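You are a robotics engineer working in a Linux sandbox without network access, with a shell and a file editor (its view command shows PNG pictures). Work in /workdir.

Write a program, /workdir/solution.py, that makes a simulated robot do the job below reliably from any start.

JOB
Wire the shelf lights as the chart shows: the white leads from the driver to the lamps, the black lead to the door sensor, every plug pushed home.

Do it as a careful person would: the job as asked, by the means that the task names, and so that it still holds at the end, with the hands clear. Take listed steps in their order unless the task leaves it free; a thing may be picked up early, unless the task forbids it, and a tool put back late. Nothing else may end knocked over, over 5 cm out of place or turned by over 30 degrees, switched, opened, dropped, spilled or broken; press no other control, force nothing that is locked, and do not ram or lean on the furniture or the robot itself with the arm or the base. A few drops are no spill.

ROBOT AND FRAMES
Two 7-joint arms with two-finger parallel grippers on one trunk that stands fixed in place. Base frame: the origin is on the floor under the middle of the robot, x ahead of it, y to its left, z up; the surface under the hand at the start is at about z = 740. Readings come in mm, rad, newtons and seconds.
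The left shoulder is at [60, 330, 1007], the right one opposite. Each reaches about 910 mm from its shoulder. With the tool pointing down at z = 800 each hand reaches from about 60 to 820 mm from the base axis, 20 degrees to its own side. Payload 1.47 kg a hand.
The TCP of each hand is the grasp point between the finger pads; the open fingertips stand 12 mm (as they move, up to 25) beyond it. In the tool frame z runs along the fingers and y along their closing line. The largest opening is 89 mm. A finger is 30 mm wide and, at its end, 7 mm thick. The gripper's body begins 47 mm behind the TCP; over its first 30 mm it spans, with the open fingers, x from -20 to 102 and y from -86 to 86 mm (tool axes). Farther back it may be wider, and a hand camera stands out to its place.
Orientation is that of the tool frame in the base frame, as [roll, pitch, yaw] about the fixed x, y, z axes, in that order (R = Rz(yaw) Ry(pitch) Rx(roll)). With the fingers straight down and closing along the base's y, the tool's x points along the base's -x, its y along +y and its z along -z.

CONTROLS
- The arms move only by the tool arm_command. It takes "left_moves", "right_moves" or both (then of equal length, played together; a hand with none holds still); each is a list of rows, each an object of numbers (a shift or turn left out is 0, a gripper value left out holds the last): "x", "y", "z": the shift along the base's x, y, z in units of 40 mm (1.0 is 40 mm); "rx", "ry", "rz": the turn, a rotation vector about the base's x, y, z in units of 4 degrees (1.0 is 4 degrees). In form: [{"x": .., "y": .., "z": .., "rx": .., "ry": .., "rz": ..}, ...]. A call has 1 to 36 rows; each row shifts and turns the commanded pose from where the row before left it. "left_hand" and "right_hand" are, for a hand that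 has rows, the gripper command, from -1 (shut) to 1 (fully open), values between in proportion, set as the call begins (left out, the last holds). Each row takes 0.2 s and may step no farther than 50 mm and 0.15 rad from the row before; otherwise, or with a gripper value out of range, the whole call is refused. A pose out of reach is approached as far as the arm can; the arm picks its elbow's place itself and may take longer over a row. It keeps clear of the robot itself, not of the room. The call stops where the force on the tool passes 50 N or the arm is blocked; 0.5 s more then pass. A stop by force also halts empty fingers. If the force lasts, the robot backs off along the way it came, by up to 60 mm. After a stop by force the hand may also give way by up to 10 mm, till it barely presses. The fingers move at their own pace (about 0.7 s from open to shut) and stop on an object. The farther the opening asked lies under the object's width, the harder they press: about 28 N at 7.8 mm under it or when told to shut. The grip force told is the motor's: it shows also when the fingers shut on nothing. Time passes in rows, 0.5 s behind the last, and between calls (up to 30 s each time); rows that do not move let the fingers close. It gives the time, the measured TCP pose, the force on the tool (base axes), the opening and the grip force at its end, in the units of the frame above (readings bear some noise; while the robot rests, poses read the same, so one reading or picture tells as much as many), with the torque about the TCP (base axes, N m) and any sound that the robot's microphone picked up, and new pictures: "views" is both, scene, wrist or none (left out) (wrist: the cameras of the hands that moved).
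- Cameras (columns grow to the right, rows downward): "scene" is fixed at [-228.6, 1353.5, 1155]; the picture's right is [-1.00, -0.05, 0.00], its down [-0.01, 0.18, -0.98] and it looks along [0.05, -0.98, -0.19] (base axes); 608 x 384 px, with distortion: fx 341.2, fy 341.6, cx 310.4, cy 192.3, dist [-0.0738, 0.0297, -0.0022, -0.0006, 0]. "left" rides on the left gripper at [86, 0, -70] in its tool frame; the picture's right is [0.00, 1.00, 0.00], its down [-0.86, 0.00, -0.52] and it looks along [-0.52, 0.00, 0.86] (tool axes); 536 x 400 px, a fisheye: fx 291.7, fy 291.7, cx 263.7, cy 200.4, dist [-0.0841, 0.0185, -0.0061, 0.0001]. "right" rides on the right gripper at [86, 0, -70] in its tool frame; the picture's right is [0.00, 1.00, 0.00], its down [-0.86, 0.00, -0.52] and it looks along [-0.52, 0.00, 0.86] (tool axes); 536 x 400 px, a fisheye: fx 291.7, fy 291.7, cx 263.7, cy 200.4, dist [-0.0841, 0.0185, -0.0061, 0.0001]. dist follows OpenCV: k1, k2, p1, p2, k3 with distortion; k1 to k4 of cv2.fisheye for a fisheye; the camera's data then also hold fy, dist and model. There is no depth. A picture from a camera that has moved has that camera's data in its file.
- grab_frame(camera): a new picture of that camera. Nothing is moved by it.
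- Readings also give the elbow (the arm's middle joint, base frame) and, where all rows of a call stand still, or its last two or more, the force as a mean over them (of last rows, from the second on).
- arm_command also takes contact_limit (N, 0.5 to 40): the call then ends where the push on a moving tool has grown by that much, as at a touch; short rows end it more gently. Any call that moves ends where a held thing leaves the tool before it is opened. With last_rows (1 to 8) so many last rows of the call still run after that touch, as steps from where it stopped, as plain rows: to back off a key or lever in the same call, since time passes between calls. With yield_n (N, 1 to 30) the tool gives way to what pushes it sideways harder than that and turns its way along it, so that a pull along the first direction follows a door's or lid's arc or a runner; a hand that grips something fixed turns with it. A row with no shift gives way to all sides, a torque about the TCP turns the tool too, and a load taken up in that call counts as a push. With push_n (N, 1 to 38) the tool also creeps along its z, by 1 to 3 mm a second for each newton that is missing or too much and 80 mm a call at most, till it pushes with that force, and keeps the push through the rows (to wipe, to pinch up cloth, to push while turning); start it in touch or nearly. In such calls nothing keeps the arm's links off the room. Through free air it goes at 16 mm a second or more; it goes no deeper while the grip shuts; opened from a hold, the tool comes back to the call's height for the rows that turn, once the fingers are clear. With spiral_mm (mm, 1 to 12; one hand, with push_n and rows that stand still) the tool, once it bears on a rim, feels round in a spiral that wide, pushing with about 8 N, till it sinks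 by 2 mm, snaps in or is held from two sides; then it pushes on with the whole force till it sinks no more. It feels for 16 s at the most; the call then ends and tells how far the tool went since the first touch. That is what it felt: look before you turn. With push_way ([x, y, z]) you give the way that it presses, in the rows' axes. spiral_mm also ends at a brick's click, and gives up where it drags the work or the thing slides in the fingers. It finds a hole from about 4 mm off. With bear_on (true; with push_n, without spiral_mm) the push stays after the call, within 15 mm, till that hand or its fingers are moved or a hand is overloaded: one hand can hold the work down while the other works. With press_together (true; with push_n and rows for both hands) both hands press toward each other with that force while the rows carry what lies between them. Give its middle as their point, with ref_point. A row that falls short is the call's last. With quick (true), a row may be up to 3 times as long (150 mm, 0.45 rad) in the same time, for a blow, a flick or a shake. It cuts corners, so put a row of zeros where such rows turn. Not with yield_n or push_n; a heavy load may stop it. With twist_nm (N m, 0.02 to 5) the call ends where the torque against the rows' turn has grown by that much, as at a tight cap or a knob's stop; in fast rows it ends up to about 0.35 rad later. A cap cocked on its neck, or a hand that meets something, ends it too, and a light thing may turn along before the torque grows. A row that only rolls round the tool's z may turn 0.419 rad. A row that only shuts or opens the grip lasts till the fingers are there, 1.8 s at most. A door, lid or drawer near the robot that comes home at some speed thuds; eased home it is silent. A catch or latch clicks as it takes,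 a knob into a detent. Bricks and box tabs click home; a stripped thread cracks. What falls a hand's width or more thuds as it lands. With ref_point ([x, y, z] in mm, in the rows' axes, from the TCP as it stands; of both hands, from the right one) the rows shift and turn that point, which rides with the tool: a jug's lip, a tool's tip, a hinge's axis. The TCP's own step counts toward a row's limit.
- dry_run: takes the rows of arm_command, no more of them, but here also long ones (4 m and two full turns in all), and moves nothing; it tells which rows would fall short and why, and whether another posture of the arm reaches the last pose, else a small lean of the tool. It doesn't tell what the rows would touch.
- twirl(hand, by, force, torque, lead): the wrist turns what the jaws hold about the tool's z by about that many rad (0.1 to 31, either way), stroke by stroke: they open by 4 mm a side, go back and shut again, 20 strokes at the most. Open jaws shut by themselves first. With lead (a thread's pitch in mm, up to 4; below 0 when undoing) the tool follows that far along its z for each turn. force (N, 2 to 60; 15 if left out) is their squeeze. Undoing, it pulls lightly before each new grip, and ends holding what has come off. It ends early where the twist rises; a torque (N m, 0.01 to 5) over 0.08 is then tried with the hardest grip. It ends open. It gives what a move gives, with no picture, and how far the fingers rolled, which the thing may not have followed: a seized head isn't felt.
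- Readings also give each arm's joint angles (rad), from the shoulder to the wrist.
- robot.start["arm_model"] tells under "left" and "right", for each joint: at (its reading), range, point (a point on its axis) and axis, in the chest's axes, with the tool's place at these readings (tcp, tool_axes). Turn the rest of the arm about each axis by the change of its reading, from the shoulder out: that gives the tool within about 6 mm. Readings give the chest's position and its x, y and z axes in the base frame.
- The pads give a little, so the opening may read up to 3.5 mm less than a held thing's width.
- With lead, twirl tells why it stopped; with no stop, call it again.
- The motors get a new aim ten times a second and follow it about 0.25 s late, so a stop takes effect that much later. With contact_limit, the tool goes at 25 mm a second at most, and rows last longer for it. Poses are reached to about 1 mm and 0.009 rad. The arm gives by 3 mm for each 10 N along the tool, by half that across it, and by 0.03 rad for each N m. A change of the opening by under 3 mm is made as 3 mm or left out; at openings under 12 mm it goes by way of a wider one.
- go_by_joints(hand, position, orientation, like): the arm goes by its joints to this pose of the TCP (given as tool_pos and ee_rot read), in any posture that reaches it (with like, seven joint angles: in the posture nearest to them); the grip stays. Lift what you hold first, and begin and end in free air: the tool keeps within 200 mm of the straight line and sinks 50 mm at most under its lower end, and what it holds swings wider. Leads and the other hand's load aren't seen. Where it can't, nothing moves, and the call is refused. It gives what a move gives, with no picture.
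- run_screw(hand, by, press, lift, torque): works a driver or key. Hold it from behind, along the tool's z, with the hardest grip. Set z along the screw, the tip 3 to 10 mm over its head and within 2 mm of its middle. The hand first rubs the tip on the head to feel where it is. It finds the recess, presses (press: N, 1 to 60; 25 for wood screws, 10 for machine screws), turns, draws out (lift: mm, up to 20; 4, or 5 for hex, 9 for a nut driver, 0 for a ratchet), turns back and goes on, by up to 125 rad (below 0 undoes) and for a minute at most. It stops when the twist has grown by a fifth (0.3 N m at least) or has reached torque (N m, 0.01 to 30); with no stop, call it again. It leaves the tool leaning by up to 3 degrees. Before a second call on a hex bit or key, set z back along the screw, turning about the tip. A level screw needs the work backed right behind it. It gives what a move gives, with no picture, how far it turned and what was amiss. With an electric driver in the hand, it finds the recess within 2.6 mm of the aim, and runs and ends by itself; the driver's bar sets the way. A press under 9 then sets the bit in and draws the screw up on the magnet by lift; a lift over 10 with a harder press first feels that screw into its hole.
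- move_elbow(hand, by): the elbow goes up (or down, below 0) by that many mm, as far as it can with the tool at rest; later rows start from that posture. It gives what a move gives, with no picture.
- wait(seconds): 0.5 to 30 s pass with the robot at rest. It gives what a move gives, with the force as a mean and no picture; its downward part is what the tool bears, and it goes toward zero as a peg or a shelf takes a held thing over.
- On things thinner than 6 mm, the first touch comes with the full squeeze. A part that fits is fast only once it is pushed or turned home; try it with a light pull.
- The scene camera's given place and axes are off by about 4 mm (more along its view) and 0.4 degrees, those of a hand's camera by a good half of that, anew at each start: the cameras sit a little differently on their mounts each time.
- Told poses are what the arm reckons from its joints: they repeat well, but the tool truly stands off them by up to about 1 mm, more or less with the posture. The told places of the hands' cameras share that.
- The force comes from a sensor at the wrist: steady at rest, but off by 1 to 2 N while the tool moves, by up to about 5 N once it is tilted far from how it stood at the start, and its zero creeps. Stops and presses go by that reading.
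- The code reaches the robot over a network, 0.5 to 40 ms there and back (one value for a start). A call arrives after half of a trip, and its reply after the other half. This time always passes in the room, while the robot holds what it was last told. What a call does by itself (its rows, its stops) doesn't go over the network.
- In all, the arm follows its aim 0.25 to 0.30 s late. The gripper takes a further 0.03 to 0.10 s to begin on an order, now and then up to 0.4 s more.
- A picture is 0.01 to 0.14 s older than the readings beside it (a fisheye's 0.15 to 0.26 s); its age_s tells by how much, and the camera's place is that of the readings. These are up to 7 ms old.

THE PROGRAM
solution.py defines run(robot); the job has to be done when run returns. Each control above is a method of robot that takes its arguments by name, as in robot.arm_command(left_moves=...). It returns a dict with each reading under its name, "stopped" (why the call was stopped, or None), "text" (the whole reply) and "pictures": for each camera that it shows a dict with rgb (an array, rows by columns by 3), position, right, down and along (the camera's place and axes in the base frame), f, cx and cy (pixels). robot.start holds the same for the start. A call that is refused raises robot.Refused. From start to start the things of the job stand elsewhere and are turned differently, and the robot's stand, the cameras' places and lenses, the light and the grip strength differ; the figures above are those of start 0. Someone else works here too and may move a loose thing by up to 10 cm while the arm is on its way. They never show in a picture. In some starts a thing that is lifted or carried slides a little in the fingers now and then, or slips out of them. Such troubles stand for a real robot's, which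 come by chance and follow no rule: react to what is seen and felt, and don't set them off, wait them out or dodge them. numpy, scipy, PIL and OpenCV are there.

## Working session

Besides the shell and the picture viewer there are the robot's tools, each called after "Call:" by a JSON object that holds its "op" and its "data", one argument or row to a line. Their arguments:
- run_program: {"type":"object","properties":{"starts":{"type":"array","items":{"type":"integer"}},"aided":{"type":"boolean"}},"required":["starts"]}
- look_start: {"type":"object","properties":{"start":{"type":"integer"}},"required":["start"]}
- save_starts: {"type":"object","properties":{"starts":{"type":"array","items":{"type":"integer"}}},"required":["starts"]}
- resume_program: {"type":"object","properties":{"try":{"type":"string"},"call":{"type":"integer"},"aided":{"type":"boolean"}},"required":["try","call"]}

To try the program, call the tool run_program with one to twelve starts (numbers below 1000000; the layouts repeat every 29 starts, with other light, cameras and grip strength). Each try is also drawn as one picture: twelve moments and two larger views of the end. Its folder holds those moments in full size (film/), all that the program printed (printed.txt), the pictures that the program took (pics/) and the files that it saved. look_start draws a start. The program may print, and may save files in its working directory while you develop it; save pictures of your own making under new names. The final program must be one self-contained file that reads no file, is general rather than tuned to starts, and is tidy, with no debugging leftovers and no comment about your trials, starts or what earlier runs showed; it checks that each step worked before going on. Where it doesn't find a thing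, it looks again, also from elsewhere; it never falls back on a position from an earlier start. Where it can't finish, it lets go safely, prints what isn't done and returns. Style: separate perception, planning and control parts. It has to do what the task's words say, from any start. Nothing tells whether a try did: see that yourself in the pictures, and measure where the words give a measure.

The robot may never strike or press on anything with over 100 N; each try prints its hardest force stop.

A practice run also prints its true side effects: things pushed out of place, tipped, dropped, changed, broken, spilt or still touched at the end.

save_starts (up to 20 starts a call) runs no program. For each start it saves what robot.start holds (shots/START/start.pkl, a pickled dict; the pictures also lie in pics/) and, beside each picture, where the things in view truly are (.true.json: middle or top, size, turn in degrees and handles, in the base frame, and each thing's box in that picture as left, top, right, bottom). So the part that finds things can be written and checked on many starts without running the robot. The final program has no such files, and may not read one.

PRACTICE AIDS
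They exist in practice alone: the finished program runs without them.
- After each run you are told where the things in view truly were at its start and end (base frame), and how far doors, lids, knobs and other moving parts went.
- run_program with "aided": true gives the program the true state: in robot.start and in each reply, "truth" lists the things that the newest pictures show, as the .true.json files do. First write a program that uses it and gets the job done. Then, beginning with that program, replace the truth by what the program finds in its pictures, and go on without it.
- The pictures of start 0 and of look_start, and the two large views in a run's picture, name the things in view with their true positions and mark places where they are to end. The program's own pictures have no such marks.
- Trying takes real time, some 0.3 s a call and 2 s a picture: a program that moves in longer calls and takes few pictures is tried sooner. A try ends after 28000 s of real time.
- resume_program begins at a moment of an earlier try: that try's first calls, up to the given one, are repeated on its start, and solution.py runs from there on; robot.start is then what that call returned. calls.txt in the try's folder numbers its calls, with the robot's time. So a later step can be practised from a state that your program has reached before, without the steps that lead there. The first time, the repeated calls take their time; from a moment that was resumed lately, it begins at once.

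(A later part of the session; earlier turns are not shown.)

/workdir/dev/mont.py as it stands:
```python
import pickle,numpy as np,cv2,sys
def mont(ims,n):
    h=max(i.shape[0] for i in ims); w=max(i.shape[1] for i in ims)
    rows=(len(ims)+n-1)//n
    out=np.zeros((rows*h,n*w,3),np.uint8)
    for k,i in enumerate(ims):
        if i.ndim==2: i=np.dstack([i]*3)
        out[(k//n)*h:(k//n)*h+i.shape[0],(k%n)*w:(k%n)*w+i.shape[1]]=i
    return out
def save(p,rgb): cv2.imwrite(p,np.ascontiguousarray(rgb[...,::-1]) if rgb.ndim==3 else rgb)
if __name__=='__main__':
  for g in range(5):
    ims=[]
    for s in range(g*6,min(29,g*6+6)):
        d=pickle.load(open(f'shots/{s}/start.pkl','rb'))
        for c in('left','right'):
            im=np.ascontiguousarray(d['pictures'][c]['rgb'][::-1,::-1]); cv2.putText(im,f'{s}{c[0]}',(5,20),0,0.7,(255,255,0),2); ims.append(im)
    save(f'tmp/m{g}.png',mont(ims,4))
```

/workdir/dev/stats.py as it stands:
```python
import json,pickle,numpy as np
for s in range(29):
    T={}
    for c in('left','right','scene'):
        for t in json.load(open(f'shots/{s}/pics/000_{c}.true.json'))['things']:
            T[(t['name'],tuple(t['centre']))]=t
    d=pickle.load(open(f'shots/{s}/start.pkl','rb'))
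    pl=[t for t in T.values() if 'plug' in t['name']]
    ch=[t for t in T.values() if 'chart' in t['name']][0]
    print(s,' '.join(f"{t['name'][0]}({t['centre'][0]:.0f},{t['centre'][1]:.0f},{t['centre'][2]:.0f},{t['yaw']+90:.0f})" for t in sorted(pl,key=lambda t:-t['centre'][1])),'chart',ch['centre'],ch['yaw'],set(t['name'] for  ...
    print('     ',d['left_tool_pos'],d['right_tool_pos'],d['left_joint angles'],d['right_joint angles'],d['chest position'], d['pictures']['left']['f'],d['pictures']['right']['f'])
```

```bash
cd /workdir; sed -i "s/ch=\[t for t in T.values() if 'chart' in t\['name'\]\]\[0\]/ch=([t for t in T.values() if 'chart' in t['name']]+[dict(centre=0,yaw=0)])[0]/" dev/stats.py; python3 dev/stats.py
```

```text
0 w(348,271,746,24) w(396,161,746,24) w(436,5,746,-11) w(413,-113,746,-11) w(407,-161,746,0) w(407,-281,746,-2) b(408,-347,746,-24) b(357,-456,746,-25) chart [744.0, -21.0, 873.0] -90.0 set()
      [457.3, 69.5, 1121.1] [417.5, -397.9, 1020.2] [0.492, 0.009, 0.089, 1.588, -0.002, 1.545, -2.56] [-1.026, -0.525, 0.686, 2.257, 0.335, 1.319, 2.644] [0.1, 0.1, 1007.0] 291.7 291.7
1 w(381,255,746,8) w(477,172,746,-14) w(397,137,746,9) w(447,55,746,-14) w(426,-22,746,8) w(443,-141,746,8) b(470,-217,746,10) b(490,-335,746,10) chart 0 0 set()
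      [423.1, 187.2, 1015.5] [432.8, -163.3, 1057.7] [0.674, -0.305, -0.264, 2.201, -0.086, 1.237, -2.693] [1.485, -0.422, -0.878, 2.025, -0.323, 1.401, -2.438] [0.1, -0.1, 1006.9] 291.7 291.7
2 w(398,253,746,-26) w(345,145,746,-26) w(382,37,746,28) w(438,-69,746,28) w(390,-180,746,20) w(432,-293,746,21) b(353,-297,746,17) b(380,-421,746,14) chart [721.0, -161.0, 873.0] -90.0 set()
      [461.5, 25.1, 1041.8] [378.7, -266.5, 1061.1] [0.44, 0.089, 0.222, 1.723, -0.021, 1.333, -2.477] [1.26, -0.792, -0.717, 2.227, -0.487, 1.566, -2.429] [0.1, -0.1, 1007.1] 291.7 291.7
3 w(396,399,746,4) w(404,279,746,4) w(377,215,746,26) w(429,107,746,26) w(442,49,746,4) w(451,-71,746,4) b(405,-203,746,-13) b(379,-320,746,-13) chart [717.0, -8.0, 873.0] -88.0 set()
      [415.1, 205.2, 1033.6] [449.7, -108.0, 1041.3] [1.461, -0.613, -0.873, 2.173, -0.464, 1.414, -2.374] [0.525, -0.103, -0.007, 1.941, 0.0, 1.304, -2.623] [-0.0, -0.1, 1007.1] 291.7 291.7
4 w(428,353,746,9) w(448,235,746,9) w(415,54,746,-26) w(363,-54,746,-26) w(446,-70,746,4) w(453,-189,746,4) b(390,-237,746,10) b(409,-356,746,10) chart [714.0, 41.0, 873.0] -89.0 set()
      [385.0, 73.2, 1117.7] [408.2, -219.2, 1055.7] [0.583, -0.204, 0.075, 1.824, 0.016, 1.52, -2.485] [1.365, -0.618, -0.792, 2.145, -0.429, 1.47, -2.421] [0.0, -0.1, 1006.9] 291.7 291.7
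5 w(415,306,746,20) w(448,193,746,17) w(422,85,746,-21) w(397,-28,746,-25) w(426,-119,746,13) w(453,-236,746,13) b(498,-301,746,2) b(501,-421,746,2) chart 0 0 set()
      [446.7, 121.1, 1022.3] [378.5, -266.5, 1124.1] [0.902, -0.138, -0.382, 2.021, -0.054, 1.251, -2.599] [1.293, -0.74, -0.672, 2.028, -0.44, 1.717, -2.449] [-0.1, -0.0, 1006.9] 291.7 291.7
6 w(433,366,746,-26) w(380,258,746,-26) w(453,53,746,-14) w(346,-34,746,24) w(423,-64,746,-14) w(394,-144,746,24) b(434,-288,746,-15) b(403,-404,746,-15) chart 0 0 set()
      [372.6, 121.3, 1101.4] [409.1, -217.6, 1064.2] [0.702, -0.339, -0.093, 1.995, -0.031, 1.487, -2.52] [1.367, -0.607, -0.784, 2.119, -0.422, 1.487, -2.424] [-0.1, 0.1, 1007.0] 291.7 291.7
7 w(409,306,746,-14) w(380,191,746,-14) w(415,94,746,-18) w(478,1,746,-21) w(376,-19,746,-18) w(435,-111,746,-21) b(471,-206,746,-38) b(398,-301,746,-38) chart 0 0 set()
      [383.5, 259.5, 1120.3] [372.2, -120.9, 1107.6] [0.588, -0.501, -0.265, 2.051, -0.127, 1.576, -2.787] [1.025, -0.361, -0.346, 1.974, -0.12, 1.511, -2.435] [-0.2, 0.1, 1006.9] 291.7 291.7
8 w(495,216,746,-7) w(481,96,746,-7) w(433,37,746,16) w(401,-41,746,2) w(468,-77,746,16) w(403,-160,746,1) b(450,-239,746,-1) b(449,-359,746,-1) chart [785.0, -63.0, 873.0] -92.0 set()
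      [538.3, 82.9, 1032.6] [368.7, -280.0, 1115.7] [0.068, 0.227, 0.468, 1.597, -0.105, 1.344, -2.594] [1.314, -0.829, -0.675, 2.079, -0.485, 1.742, -2.414] [-0.1, 0.0, 1006.9] 291.7 291.7
9 w(427,280,746,11) w(450,162,746,11) w(389,116,746,17) w(425,1,746,17) w(447,-46,746,1) w(449,-166,746,1) b(380,-258,746,-24) b(331,-367,746,-24) chart [751.0, 56.0, 873.0] -97.0 set()
      [385.5, 69.9, 1061.4] [408.8, -216.8, 1089.9] [0.812, -0.213, -0.122, 1.993, -0.026, 1.36, -2.443] [1.379, -0.593, -0.77, 2.04, -0.4, 1.553, -2.433] [-0.1, 0.0, 1006.9] 291.7 291.7
10 w(491,388,746,25) w(541,279,746,25) w(489,35,746,-8) w(539,-75,746,-28) w(472,-84,746,-9) b(415,-126,747,13) w(483,-181,746,-28) b(445,-244,746,14) chart 0 0 set()
      [412.1, 210.5, 1036.9] [435.6, -225.8, 1036.0] [0.661, -0.379, -0.283, 2.201, -0.106, 1.309, -2.716] [1.649, -0.761, -1.009, 2.107, -0.625, 1.517, -2.307] [0.0, 0.2, 1007.0] 291.7 291.7
11 w(451,262,746,-22) w(405,152,746,-22) w(408,-14,746,7) w(346,-100,746,32) w(423,-133,746,8) w(409,-202,746,32) b(384,-306,747,-29) b(327,-411,746,-27) chart [761.0, 57.0, 873.0] -85.0 set()
      [450.8, 104.5, 1032.4] [409.4, -215.9, 1073.0] [0.478, -0.094, 0.042, 1.957, 0.003, 1.278, -2.621] [1.37, -0.599, -0.78, 2.089, -0.408, 1.508, -2.429] [0.0, -0.1, 1006.9] 291.7 291.7
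12 w(375,89,746,8) w(452,36,746,-12) w(398,-33,746,3) w(429,-82,746,-13) w(442,-158,746,-20) w(402,-271,746,-20) b(407,-424,746,-6) b(394,-543,746,-6) chart [761.0, -144.0, 873.0] -87.0 set()
      [460.7, 35.8, 993.8] [411.5, -491.4, 1034.3] [0.424, 0.077, 0.216, 1.874, -0.017, 1.194, -2.494] [-1.185, -0.401, 0.635, 2.157, 0.241, 1.319, 2.492] [0.1, 0.1, 1006.9] 291.7 291.7
13 w(434,309,746,-34) w(367,209,746,-34) w(436,108,746,7) w(358,23,746,22) w(450,-11,746,7) w(403,-89,746,22) b(429,-193,746,6) b(442,-312,746,6) chart [732.0, -69.0, 873.0] -84.0 set()
      [379.1, 97.2, 1113.8] [388.6, -250.6, 1053.4] [0.874, -0.276, -0.202, 1.899, -0.056, 1.513, -2.461] [1.292, -0.737, -0.747, 2.22, -0.476, 1.517, -2.424] [0.0, -0.1, 1007.2] 291.7 291.7
14 w(429,303,746,-18) w(392,189,746,-18) w(452,81,746,-7) w(437,-38,746,-7) w(368,-79,746,17) w(404,-193,746,17) b(439,-297,746,-10) b(419,-416,746,-10) chart [757.0, -149.0, 873.0] -87.0 set()
      [371.7, 123.6, 1084.2] [404.4, -226.6, 1082.6] [1.061, -0.386, -0.382, 2.056, -0.141, 1.449, -2.419] [1.356, -0.632, -0.759, 2.082, -0.421, 1.548, -2.429] [-0.1, 0.0, 1006.9] 291.7 291.7
15 w(406,204,746,-4) w(397,84,746,-4) w(387,-51,746,-13) w(360,-168,746,-13) w(383,-211,746,19) w(423,-324,746,19) b(377,-391,746,-3) b(370,-511,746,-3) chart [743.0, -159.0, 873.0] -97.0 set()
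      [494.4, -25.0, 1023.4] [401.2, -451.1, 1049.3] [0.452, 0.298, 0.279, 1.511, -0.084, 1.342, -2.402] [-1.112, -0.506, 0.611, 2.185, 0.288, 1.391, 2.525] [-0.0, 0.3, 1007.1] 291.7 291.7
16 w(408,184,746,-21) w(365,72,746,-21) w(434,65,746,8) w(452,-54,746,8) w(427,-218,746,-12) w(401,-335,746,-12) b(376,-407,746,10) b(398,-526,746,10) chart [760.0, -150.0, 873.0] -93.0 set()
      [461.3, 36.7, 994.3] [374.5, -380.5, 1080.8] [0.471, 0.075, 0.166, 1.874, -0.014, 1.192, -2.499] [-1.011, -0.695, 0.579, 2.196, 0.358, 1.555, 2.59] [-0.0, -0.0, 1007.0] 291.7 291.7
17 w(438,404,746,-23) w(392,294,746,-23) w(408,159,746,20) w(424,49,746,21) w(455,-31,746,-21) w(423,-142,746,-22) b(433,-208,746,-8) b(416,-327,746,-8) chart 0 0 set()
      [378.0, 265.7, 1119.0] [382.8, -85.7, 1115.5] [1.466, -0.845, -0.73, 2.032, -0.539, 1.777, -2.33] [0.773, -0.239, -0.106, 1.866, -0.024, 1.513, -2.47] [0.0, 0.2, 1006.9] 291.7 291.7
18 w(380,256,746,17) w(414,142,746,17) w(476,72,746,7) w(490,-48,746,7) w(442,-85,746,6) w(454,-204,746,6) b(430,-264,746,33) b(495,-365,746,33) chart 0 0 set()
      [453.2, 92.5, 1019.1] [356.7, -162.4, 1100.1] [0.499, -0.061, 0.044, 1.96, 0.002, 1.244, -2.601] [1.117, -0.522, -0.44, 2.091, -0.213, 1.532, -2.402] [-0.1, 0.1, 1006.9] 291.7 291.7
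19 w(436,364,746,30) w(495,259,746,30) w(463,216,747,-1) w(462,96,746,-4) w(451,18,746,-23) w(405,-93,746,-23) b(472,-195,746,-17) b(438,-310,746,-17) chart 0 0 set()
      [377.8, 267.9, 1072.7] [449.3, -111.8, 1033.5] [1.398, -0.878, -0.759, 2.185, -0.559, 1.656, -2.344] [0.614, -0.112, -0.098, 1.97, -0.012, 1.281, -2.62] [-0.1, 0.2, 1006.8] 291.7 291.7
20 w(394,275,746,8) w(410,157,746,8) w(482,45,746,-6) w(470,-74,746,-6) w(420,-133,746,32) w(473,-237,746,26) b(433,-323,747,-39) b(365,-422,746,-37) chart [780.0, -65.0, 873.0] -91.0 set()
      [462.1, 28.8, 1095.0] [475.7, -432.4, 1082.2] [0.461, 0.087, 0.195, 1.573, -0.019, 1.478, -2.484] [-1.087, -0.243, 0.74, 1.892, 0.164, 1.433, 2.756] [-0.0, -0.2, 1007.0] 291.7 291.7
21 w(437,312,746,-16) w(392,178,746,-23) w(480,177,746,-25) w(441,106,746,-6) w(478,-40,746,-18) w(441,-154,746,-18) b(462,-277,746,-10) b(441,-395,746,-10) chart 0 0 set()
      [411.0, 213.2, 1060.8] [406.5, -221.0, 1083.0] [0.653, -0.387, -0.272, 2.138, -0.105, 1.377, -2.719] [1.37, -0.614, -0.768, 2.07, -0.412, 1.543, -2.429] [0.0, 0.1, 1007.0] 291.7 291.7
22 w(423,290,746,14) w(426,171,747,24) w(462,106,746,-8) w(433,-9,746,-15) w(431,-57,746,25) w(482,-166,746,25) b(439,-255,746,12) b(465,-372,746,12) chart [788.0, 22.0, 873.0] -83.0 set()
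      [452.8, 94.3, 1023.6] [396.3, -239.1, 1100.4] [0.49, -0.066, 0.049, 1.951, 0.003, 1.258, -2.604] [1.344, -0.667, -0.733, 2.051, -0.428, 1.616, -2.433] [-0.1, -0.1, 1007.1] 291.7 291.7
23 w(441,312,746,-26) w(389,205,746,-26) w(426,80,746,12) w(343,11,746,16) w(452,-38,746,12) w(375,-104,746,16) b(440,-158,746,-10) b(419,-276,746,-10) chart 0 0 set()
      [371.2, 124.1, 1071.1] [413.3, -207.5, 1060.2] [1.065, -0.393, -0.389, 2.096, -0.147, 1.414, -2.416] [1.389, -0.578, -0.805, 2.11, -0.405, 1.463, -2.423] [0.1, 0.0, 1006.9] 291.7 291.7
24 w(444,198,746,-25) w(394,89,746,-25) w(462,32,746,-23) w(415,-78,746,-23) w(466,-125,746,-4) w(459,-245,746,-4) b(450,-334,746,-23) b(403,-444,746,-23) chart [766.0, -120.0, 873.0] -89.0 set()
      [481.4, 121.9, 1022.1] [374.1, -272.6, 1103.5] [0.36, -0.028, 0.098, 1.915, 0.003, 1.255, -2.684] [1.288, -0.796, -0.682, 2.108, -0.469, 1.686, -2.431] [0.1, -0.1, 1006.9] 291.7 291.7
25 w(417,282,746,-4) w(408,163,746,-4) w(427,105,746,-21) w(383,-7,746,-21) w(411,-82,746,-19) w(372,-195,746,-19) b(374,-300,746,-34) b(308,-399,746,-34) chart 0 0 set()
      [378.4, 100.7, 1123.1] [375.3, -270.9, 1111.9] [0.876, -0.281, -0.208, 1.876, -0.058, 1.539, -2.463] [1.306, -0.782, -0.684, 2.073, -0.466, 1.707, -2.429] [0.1, 0.1, 1006.9] 291.7 291.7
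26 w(454,284,746,-11) w(431,166,746,-11) w(504,56,746,-2) w(499,-64,746,-2) w(391,-98,746,28) w(430,-202,746,16) b(472,-326,746,-33) b(405,-426,746,-33) chart 0 0 set()
      [377.6, 104.7, 1073.3] [389.6, -249.2, 1066.3] [0.894, -0.312, -0.232, 2.046, -0.072, 1.401, -2.456] [1.295, -0.723, -0.735, 2.178, -0.459, 1.545, -2.431] [-0.0, -0.1, 1007.0] 291.7 291.7
27 w(405,273,746,-3) w(399,154,746,-3) w(446,72,746,2) w(451,-48,746,2) w(393,-84,746,-13) w(365,-201,746,-13) b(382,-248,746,-27) b(328,-355,746,-27) chart 0 0 set()
      [373.7, 116.3, 1114.2] [394.8, -241.5, 1059.1] [0.908, -0.332, -0.248, 1.943, -0.08, 1.524, -2.464] [1.312, -0.698, -0.754, 2.183, -0.457, 1.513, -2.424] [0.0, -0.1, 1007.1] 291.7 291.7
28 w(487,176,746,-35) w(418,77,746,-35) w(497,-28,746,3) w(503,-148,746,3) w(490,-226,746,23) w(517,-352,746,19) b(519,-417,746,-5) b(514,-528,746,-5) chart 0 0 set()
      [462.4, 11.9, 1065.4] [376.5, -268.7, 1108.5] [0.428, 0.122, 0.262, 1.616, -0.031, 1.407, -2.45] [1.293, -0.771, -0.682, 2.084, -0.459, 1.691, -2.436] [-0.1, -0.1, 1006.9] 291.7 291.7
```

```bash
cd /workdir; cat > dev/base.py <<'E'
import numpy as np, cv2, pickle, os, sys
from scipy.spatial.transform import Rotation as Rot
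DOWN=np.diag([-1.,1.,-1.])
def ori(yaw=0,pitch=0):
    # yaw about base z (deg); pitch>0: fingers point forward
    return Rot.from_euler('z',yaw,degrees=True).as_matrix()@Rot.from_euler('y',-pitch,degrees=True).as_matrix()@DOWN
class H:
    def __init__(s,robot):
        s.r=robot; s.last=robot.start; s.n=0; s.log=[]
    def pose(s,h): return np.array(s.last[h+'_tool_pos']),Rot.from_euler('xyz',s.last[h+'_ee_rot']).as_matrix()
    def rows(s,h,p,R,step=40,astep=0.12,n=None):
        p0,R0=s.pose(h)
        d=np.array(p,float)-p0; rv=Rot.from_matrix(R@R0.T).as_rotvec() if R is not None else np.zeros(3)
        n=n or max(1,int(np.ceil(max(np.linalg.norm(d)/step,np.linalg.norm(rv)/astep))))
        d=d/n/40; rv=np.degrees(rv)/n/4
        return [dict(x=d[0],y=d[1],z=d[2],rx=rv[0],ry=rv[1],rz=rv[2]) for _ in range(n)]
    def cmd(s,tag,**k):
        s.last=s.r.arm_command(**k); s.rec(tag); return s.last
    def rec(s,tag):
        s.n+=1; print('---',s.n,tag); print(s.last['text'])
        s.log.append((tag,s.last)); pickle.dump(s.log,open('log.pkl','wb'))
    def go(s,h,p,R=None,grip=None,views='none',step=40,hold=1,tag='',**k):
        k[h+'_moves']=s.rows(h,p,R,step)+[{'x':0}]*hold
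        if grip is not None: k[h+'_hand']=grip
        if views!='none': k['views']=views
        return s.cmd(f'{tag} go {h} {np.round(p,1)}',**k)
E
cat > dev/ex1.py <<'E'
def run(robot):
    print(os.getcwd(), os.listdir('.'), os.path.exists('/workdir/dev'), [a for a in dir(robot)])
    print(robot.start.get('truth'))
    h=H(robot)
    h.go('left',[400,0,1100],ori(),views='both',hold=2)
    h.go('left',[330,0,1080],ori(0,-15),views='wrist',hold=2)
    h.go('left',[450,-20,960],ori(0,20),views='wrist',hold=2)
    h.go('left',[440,-20,860],ori(0,0),views='wrist',hold=2)
    h.go('left',[440,-20,800],ori(0,0),views='both',hold=2)
    h.go('left',[470,-20,830],ori(0,20),views='wrist',hold=2)
    h.go('left',[470,200,830],ori(0,20),views='wrist',hold=2)
    h.go('left',[470,200,830],ori(0,0),views='wrist',hold=2,grip=-0.5)
    h.go('left',[470,200,830],ori(0,0),views='wrist',hold=4,grip=-1)
    h.go('left',[400,300,1000],ori(0,0),views='wrist',hold=2,grip=1)
    h.go('right',[470,-330,830],ori(0,20),views='wrist',hold=2)
    h.go('right',[470,-330,830],ori(0,0),views='wrist',hold=2)
    h.go('right',[408,-347,790],ori(0,0),views='wrist',hold=2)
    h.go('right',[408,-347,950],ori(0,0),views='wrist',hold=2)
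    r=robot.grab_frame(camera='right'); print(r.keys(), r['text'])
    print(robot.dry_run(right_moves=[dict(rz=10)])['text'])
    print(robot.dry_run(right_moves=[dict(rz=-10)])['text'])
    print(robot.dry_run(right_moves=[dict(y=10)]))
E
cat dev/base.py dev/ex1.py > solution.py
```

```text
(no output)
```

Call:
{"op": "run_program", "data": {
  "starts": [0],
  "aided": true
}}

```text
start 0: the program ran to its end; ended at 25 s after 18 calls; force stops 0; side effects: none; picture: runs/004_start0/film.png
truly, at the start (base frame, mm): white lead middle [286.0, -217.0, 743.0]; white lead plug middle [407.0, -161.0, 746.0], turned -90.0 degrees; white lead plug middle [407.0, -281.0, 746.0], turned -92.0 degrees; white lead middle [261.0, 168.0, 743.0]; white lead plug middle [348.0, 271.0, 746.0], turned -66.0 degrees; white lead plug middle [396.0, 161.0, 746.0], turned -66.0 degrees; white lead middle [306.0, -31.0, 743.0]; white lead plug middle [436.0, 5.0, 746.0], turned -101.0 degrees; white lead plug middle [413.0, -113.0, 746.0], turned -101.0 degrees; black lead middle [270.0, -352.0, 743.0]; black lead plug middle [408.0, -347.0, 746.0], turned -114.0 degrees; black lead plug middle [357.0, -456.0, 746.0], turned -115.0 degrees; wiring chart middle [744.0, -21.0, 873.0], turned -90.0 degrees
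truly, at the end (base frame, mm): white lead middle [286.0, -217.0, 743.0]; white lead plug middle [407.0, -161.0, 746.0], turned -90.0 degrees; white lead plug middle [407.0, -281.0, 746.0], turned -92.0 degrees; white lead middle [261.0, 168.0, 743.0]; white lead plug middle [348.0, 271.0, 746.0], turned -66.0 degrees; white lead plug middle [396.0, 161.0, 746.0], turned -66.0 degrees; white lead middle [306.0, -31.0, 743.0]; white lead plug middle [436.0, 5.0, 746.0], turned -101.0 degrees; white lead plug middle [413.0, -113.0, 746.0], turned -101.0 degrees; black lead middle [270.0, -352.0, 743.0]; black lead plug middle [408.0, -347.0, 746.0], turned -114.0 degrees; black lead plug middle [357.0, -456.0, 746.0], turned -115.0 degrees
]
chest position: [0.1, 0.1, 1007.0]
chest axes: [[1.0, 0.0, 0.0], [0.0, 1.0, 0.0], [0.0, 0.0, 1.0]]
dict_keys(['stopped', 'text', 'taken', 'truth', 'pictures']) taken
every row is in reach
every row is in reach
{'stopped': None, 'text': 'right hand would fall short: row 1 (row 1: joint 7 at its end (1 is at the shoulder); short by 37.0 mm and 0.0 rad; another posture of the arm reaches the last pose)', 'right hand would fall short': 'row 1 (row 1: joint 7 at its end (1 is at the shoulder); short by 37.0 mm and 0.0 rad; another posture of the arm reaches the last pose)', 'truth': [{'name': 'white lead', 'centre': [286.0, -217.0, 743.0], 'corners': [[224.0, -178.0, 742.0], [231.0, -259.0, 742.0], [385.0, -281.0, 746.0], [385.0, -161.0, 746.0]], 'top_z': 746.0}, {'name': 'white lead plug', 'centre': [407.0, -161.0, 746.0], 'size': [13.0, 13.0, 48.0], 'yaw': -90.0, 'tilt': 90, 'foot_top_z': [740.0, 753.0]}, {'name': 'white lead plug', 'centre': [407.0, -281.0, 746.0], 'size': [13.0, 13.0, 48.0], 'yaw': -92.0, 'tilt': 90, 'foot_top_z': [740.0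, 753.0]}, {'name': 'white lead', 'centre': [261.0, 168.0, 743.0], 'corners': [[190.0, 178.0, 742.0], [229.0, 105.0, 742.0], [376.0, 152.0, 746.0], [328.0, 262.0, 746.0]], 'top_z': 746.0}, {'name': 'white lead plug', 'centre': [348.0, 271.0, 746.0], 'size': [13.0, 13.0, 48.0], 'yaw': -66.0, 'tilt': 90, 'foot_top_z': [740.0, 753.0]}, {'name': 'white lead plug', 'centre': [396.0, 161.0, 746.0], 'size': [13.0, 13.0, 48.0], 'yaw': -66.0, 'tilt': 90, 'foot_top_z': [740.0, 753.0]}, {'name': 'white lead', 'centre': [306.0, -31.0, 743.0], 'corners': [[243.0, -63.0, 742.0], [391.0, -109.0, 746.0], [414.0, 9.0, 746.0], [252.0, 18.0, 742.0]], 'top_z': 746.0}, {'name': 'white lead plug', 'centre': [436.0, 5.0, 746.0], 'size': [13.0, 13.0, 48.0], 'yaw': -101.0, 'tilt': 90, 'foot_top_z': [740.0, 753.0]}, {'name': 'white lead plug', 'centre': [413.0, -113.0, 746.0], 'size': [13.0, 13.0, 48.0], 'yaw': -101.0, 'tilt': 90, 'foot_top_z': [740.0, 753.0]}, {'name': 'black lead', 'centre': [270.0, -352.0, 743.0], 'corners': [[201.0, -369.0, 742.0], [335.0, -446.0, 746.0], [386.0, -337.0, 746.0], [229.0, -293.0, 742.0]], 'top_z': 746.0}, {'name': 'black lead plug', 'centre': [408.0, -347.0, 746.0], 'size': [13.0, 13.0, 52.0], 'yaw': -114.0, 'tilt': 90, 'foot_top_z': [740.0, 753.0]}, {'name': 'black lead plug', 'centre': [357.0, -456.0, 746.0], 'size': [13.0, 13.0, 52.0], 'yaw': -115.0, 'tilt': 90, 'foot_top_z': [740.0, 753.0]}], 'pictures': {}}
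```

```bash
cd /workdir; ls -R runs/004_start0 | head -80; cat runs/004_start0/calls.txt | cut -c1-200; head -c 1500 runs/004_start0/printed.txt; grep -v -E "chest|elbow|right_|torque" runs/004_start0/printed.txt | sed -n 3,60p | cut -c1-200
```

```text
runs/004_start0:
calls.txt
film
film.png
log.pkl
pics
printed.txt
solution.py

runs/004_start0/film:
00_0s.png
01_2s.png
02_2s.png
03_7s.png
04_7s.png
05_8s.png
06_8s.png
07_14s.png
08_14s.png
09_20s.png
10_20s.png
11_25s.png

runs/004_start0/pics:
000_left.json
000_left.png
000_right.json
000_right.png
000_scene.json
000_scene.png
001_left.json
001_left.png
001_scene.json
001_scene.png
002_left.json
002_left.png
003_left.json
003_left.png
004_left.json
004_left.png
006_left.json
006_left.png
006_scene.json
006_scene.png
007_left.json
007_left.png
008_left.json
008_left.png
009_left.json
009_left.png
011_left.json
011_left.png
012_left.json
012_left.png
013_right.json
013_right.png
015_right.json
015_right.png
016_right.json
016_right.png
017_right.json
017_right.png
018_right.json
018_right.png
1 1.6 s arm_command
2 3.2 s arm_command
3 5.4 s arm_command
4 7.0 s arm_command
5 8.3 s arm_command
6 9.9 s arm_command
7 12.1 s arm_command
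8 13.7 s arm_command
9 15.3 s arm_command
10 17.5 s arm_command
11 19.6 s arm_command
12 21.2 s arm_command
13 22.6 s arm_command
14 24.4 s arm_command
15 24.5 s grab_frame
16 24.5 s dry_run
17 24.5 s dry_run
18 24.5 s dry_run
/workdir/runs/004_start0 ['.link', 'solution.py', 'printed.txt', 'pics'] True ['Refused', '__class__', '__delattr__', '__dict__', '__dir__', '__doc__', '__eq__', '__firstlineno__', '__format__', '__ge__', '__getattr__', '__getattribute__', '__getstate__', '__gt__', '__hash__', '__init__', '__init_subclass__', '__le__', '__lt__', '__module__', '__ne__', '__new__', '__reduce__', '__reduce_ex__', '__repr__', '__setattr__', '__sizeof__', '__static_attributes__', '__str__', '__subclasshook__', '__weakref__', '_answer', '_n', 'start']
[{'name': 'white lead', 'centre': [286.0, -217.0, 743.0], 'corners': [[224.0, -178.0, 742.0], [231.0, -259.0, 742.0], [385.0, -281.0, 746.0], [385.0, -161.0, 746.0]], 'top_z': 746.0}, {'name': 'white lead plug', 'centre': [407.0, -161.0, 746.0], 'size': [13.0, 13.0, 48.0], 'yaw': -90.0, 'tilt': 90, 'foot_top_z': [740.0, 753.0]}, {'name': 'white lead plug', 'centre': [407.0, -281.0, 746.0], 'size': [13.0, 13.0, 48.0], 'yaw': -92.0, 'tilt': 90, 'foot_top_z': [740.0, 753.0]}, {'name': 'white lead', 'centre': [261.0, 168.0, 743.0], 'corners': [[190.0, 178.0, 742.0], [229.0, 105.0, 742.0], [376.0, 152.0, 746.0], [328.0, 262.0, 746.0]], 'top_z': 746.0}, {'name': 'white lead plug', 'centre': [348.0, 271.0, 746.0], 'size': [13.0, 13.0, 48.0], 'yaw': -66.0, 'tilt': 90, 'foot_top_z': [740.0, 753.0]}, {'name': 'white lead plug', 'centre': [396.0, 161.0, 746.0], 'size': [13.0, 13.0, 48.0], 'yaw': -66.0, 'tilt': 90, 'foot_top_z': [740.0, 753.0]}, {'name': 'white l--- 1  go left [ 400    0 1100]
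clock: 1.6
left_tool_pos: [400.6, 0.2, 1099.6]
left_ee_rot: [3.141, 0.0, 3.141]
left_wrist_force: [0.5, 0.4, 0.5]
left_mean force: [0.36, -0.06, 0.18]
left_grip_width: 88.7
left_gripper_force: 0.0
left_joint angles: [0.581, -0.009, 0.187, 1.67, 0.002, 1.48, -2.372]
left joints allow a turn about the tool's z of: [0.524, -5.411]
--- 2  go left [ 330    0 1080]
clock: 3.2
left_tool_pos: [330.0, -0.5, 1080.9]
left_ee_rot: [-3.14, -0.26, -3.14]
left_wrist_force: [0.4, 0.1, -0.1]
left_mean force: [-0.02, 0.01, -0.22]
left_grip_width: 88.7
left_gripper_force: 0.1
left_joint angles: [0.583, -0.026, 0.194, 1.728, 0.187, 1.627, -2.372]
left joints allow a turn about the tool's z of: [0.524, -5.411]
--- 3  go left [450 -20 960]
clock: 5.4
left_tool_pos: [449.6, -19.5, 959.5]
left_ee_rot: [3.138, 0.345, 3.142]
left_wrist_force: [0.1, 0.3, 0.0]
left_mean force: [0.66, 0.03, -0.08]
left_grip_width: 88.7
left_gripper_force: 0.0
left_joint angles: [0.586, 0.033, 0.229, 2.107, -0.365, 0.798, -2.098]
left joints allow a turn about the tool's z of: [0.873, -5.061]
--- 4  go left [440 -20 860]
clock: 7.0
left_tool_pos: [439.9, -20.3, 859.7]
left_ee_rot: [-3.138, 0.005, 3.14]
left_wrist_force: [0.2, 0.1, 0.2]
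left_mean force: [0.27, 0.06, -0.41]
left_grip_width: 88.7
left_gripper_force: 0.2
left_joint angles: [0.517, 0.286, 0.243, 2.014, -0.093, 0.845, -2.332]
left joints allow a turn about the tool's z of: [0.698, -5.585]
--- 5  go left [440 -20 800]
clock: 8.3
left_tool_pos: [440.4, -20.0, 800.3]
left_ee_rot: [3.14, 0.0, 3.14]
left_wrist_force: [0.2, 0.1, 0.1]
left_mean force: [0.28, 0.07, -0.33]
left_grip_width: 88.7
left_gripper_force: 0.1
left_joint angles: [0.524, 0.401, 0.23, 2.044, -0.14, 0.712, -2.3]
left joints allow a turn about the tool's z of: [1.396, -6.109]
--- 6  go left [470 -20 830]
clock: 9.9
left_tool_pos: [470.2, -19.6, 830.0]
left_ee_rot: [-3.136, 0.344, -3.14]
left_wrist_force: [0.0, 0.4, 0.2]
left_mean force: [0.15, 0.48, 0.18]
left_grip_width: 88.7
left_gripper_force: 0.1
```

View /workdir/runs/004_start0/film.png

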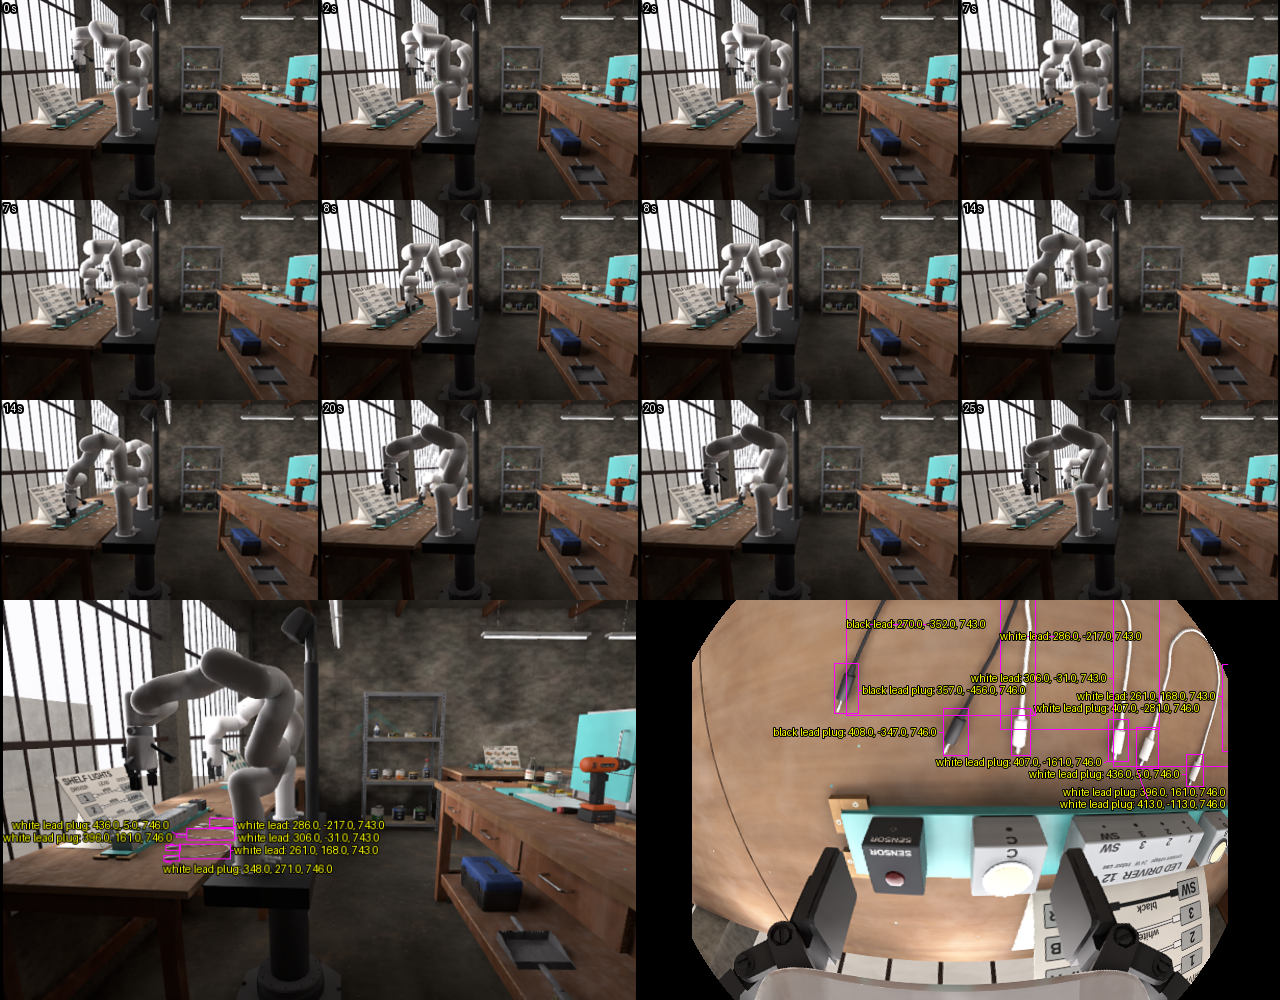

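```bash
cd /workdir; cat > dev/showlog.py <<'E'
import sys,pickle,numpy as np,cv2
sys.path.insert(0,'/workdir/dev')
from mont import *
log=pickle.load(open(sys.argv[1]+'/log.pkl','rb'))
sel=[int(a) for a in sys.argv[4:]]
ims=[];sc=float(sys.argv[2])
for i,(tag,r) in enumerate(log):
    if sel and i+1 not in sel: continue
    for c,p in r['pictures'].items():
        if c=='scene': continue
        im=cv2.resize(np.ascontiguousarray(p['rgb'][::-1,::-1]),None,fx=sc,fy=sc,interpolation=cv2.INTER_CUBIC); cv2.putText(im,f'{i+1} {tag}',(5,20),0,0.5,(255,255,0),1); ims.append(im)
save('tmp/v.png',mont(ims,int(sys.argv[3])))
E
python3 dev/showlog.py runs/004_start0 1 4; cp tmp/v.png tmp/v1.png;  python3 dev/showlog.py runs/004_start0 1.8 2 5 9 12 13; grep -E "^---|right_joint|right joints" runs/004_start0/printed.txt | tail -12
```

```text
--- 11  go right [ 470 -330  830]
right_joint angles: [-0.988, -0.154, 1.091, 2.714, 0.578, 0.182, 2.71]
right joints allow a turn about the tool's z of: [0.873, -6.283]
--- 12  go right [ 470 -330  830]
right_joint angles: [-1.843, -0.119, 1.852, 2.442, 0.169, 0.675, 3.018]
right joints allow a turn about the tool's z of: [0.698, -6.109]
--- 13  go right [ 408 -347  790]
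right_joint angles: [-1.412, -0.197, 1.421, 2.672, 0.393, 0.534, 2.805]
right joints allow a turn about the tool's z of: [0.698, -6.109]
--- 14  go right [ 408 -347  950]
right_joint angles: [-1.018, -0.618, 0.85, 2.452, 0.492, 1.175, 2.667]
right joints allow a turn about the tool's z of: [0.873, -6.283]
```

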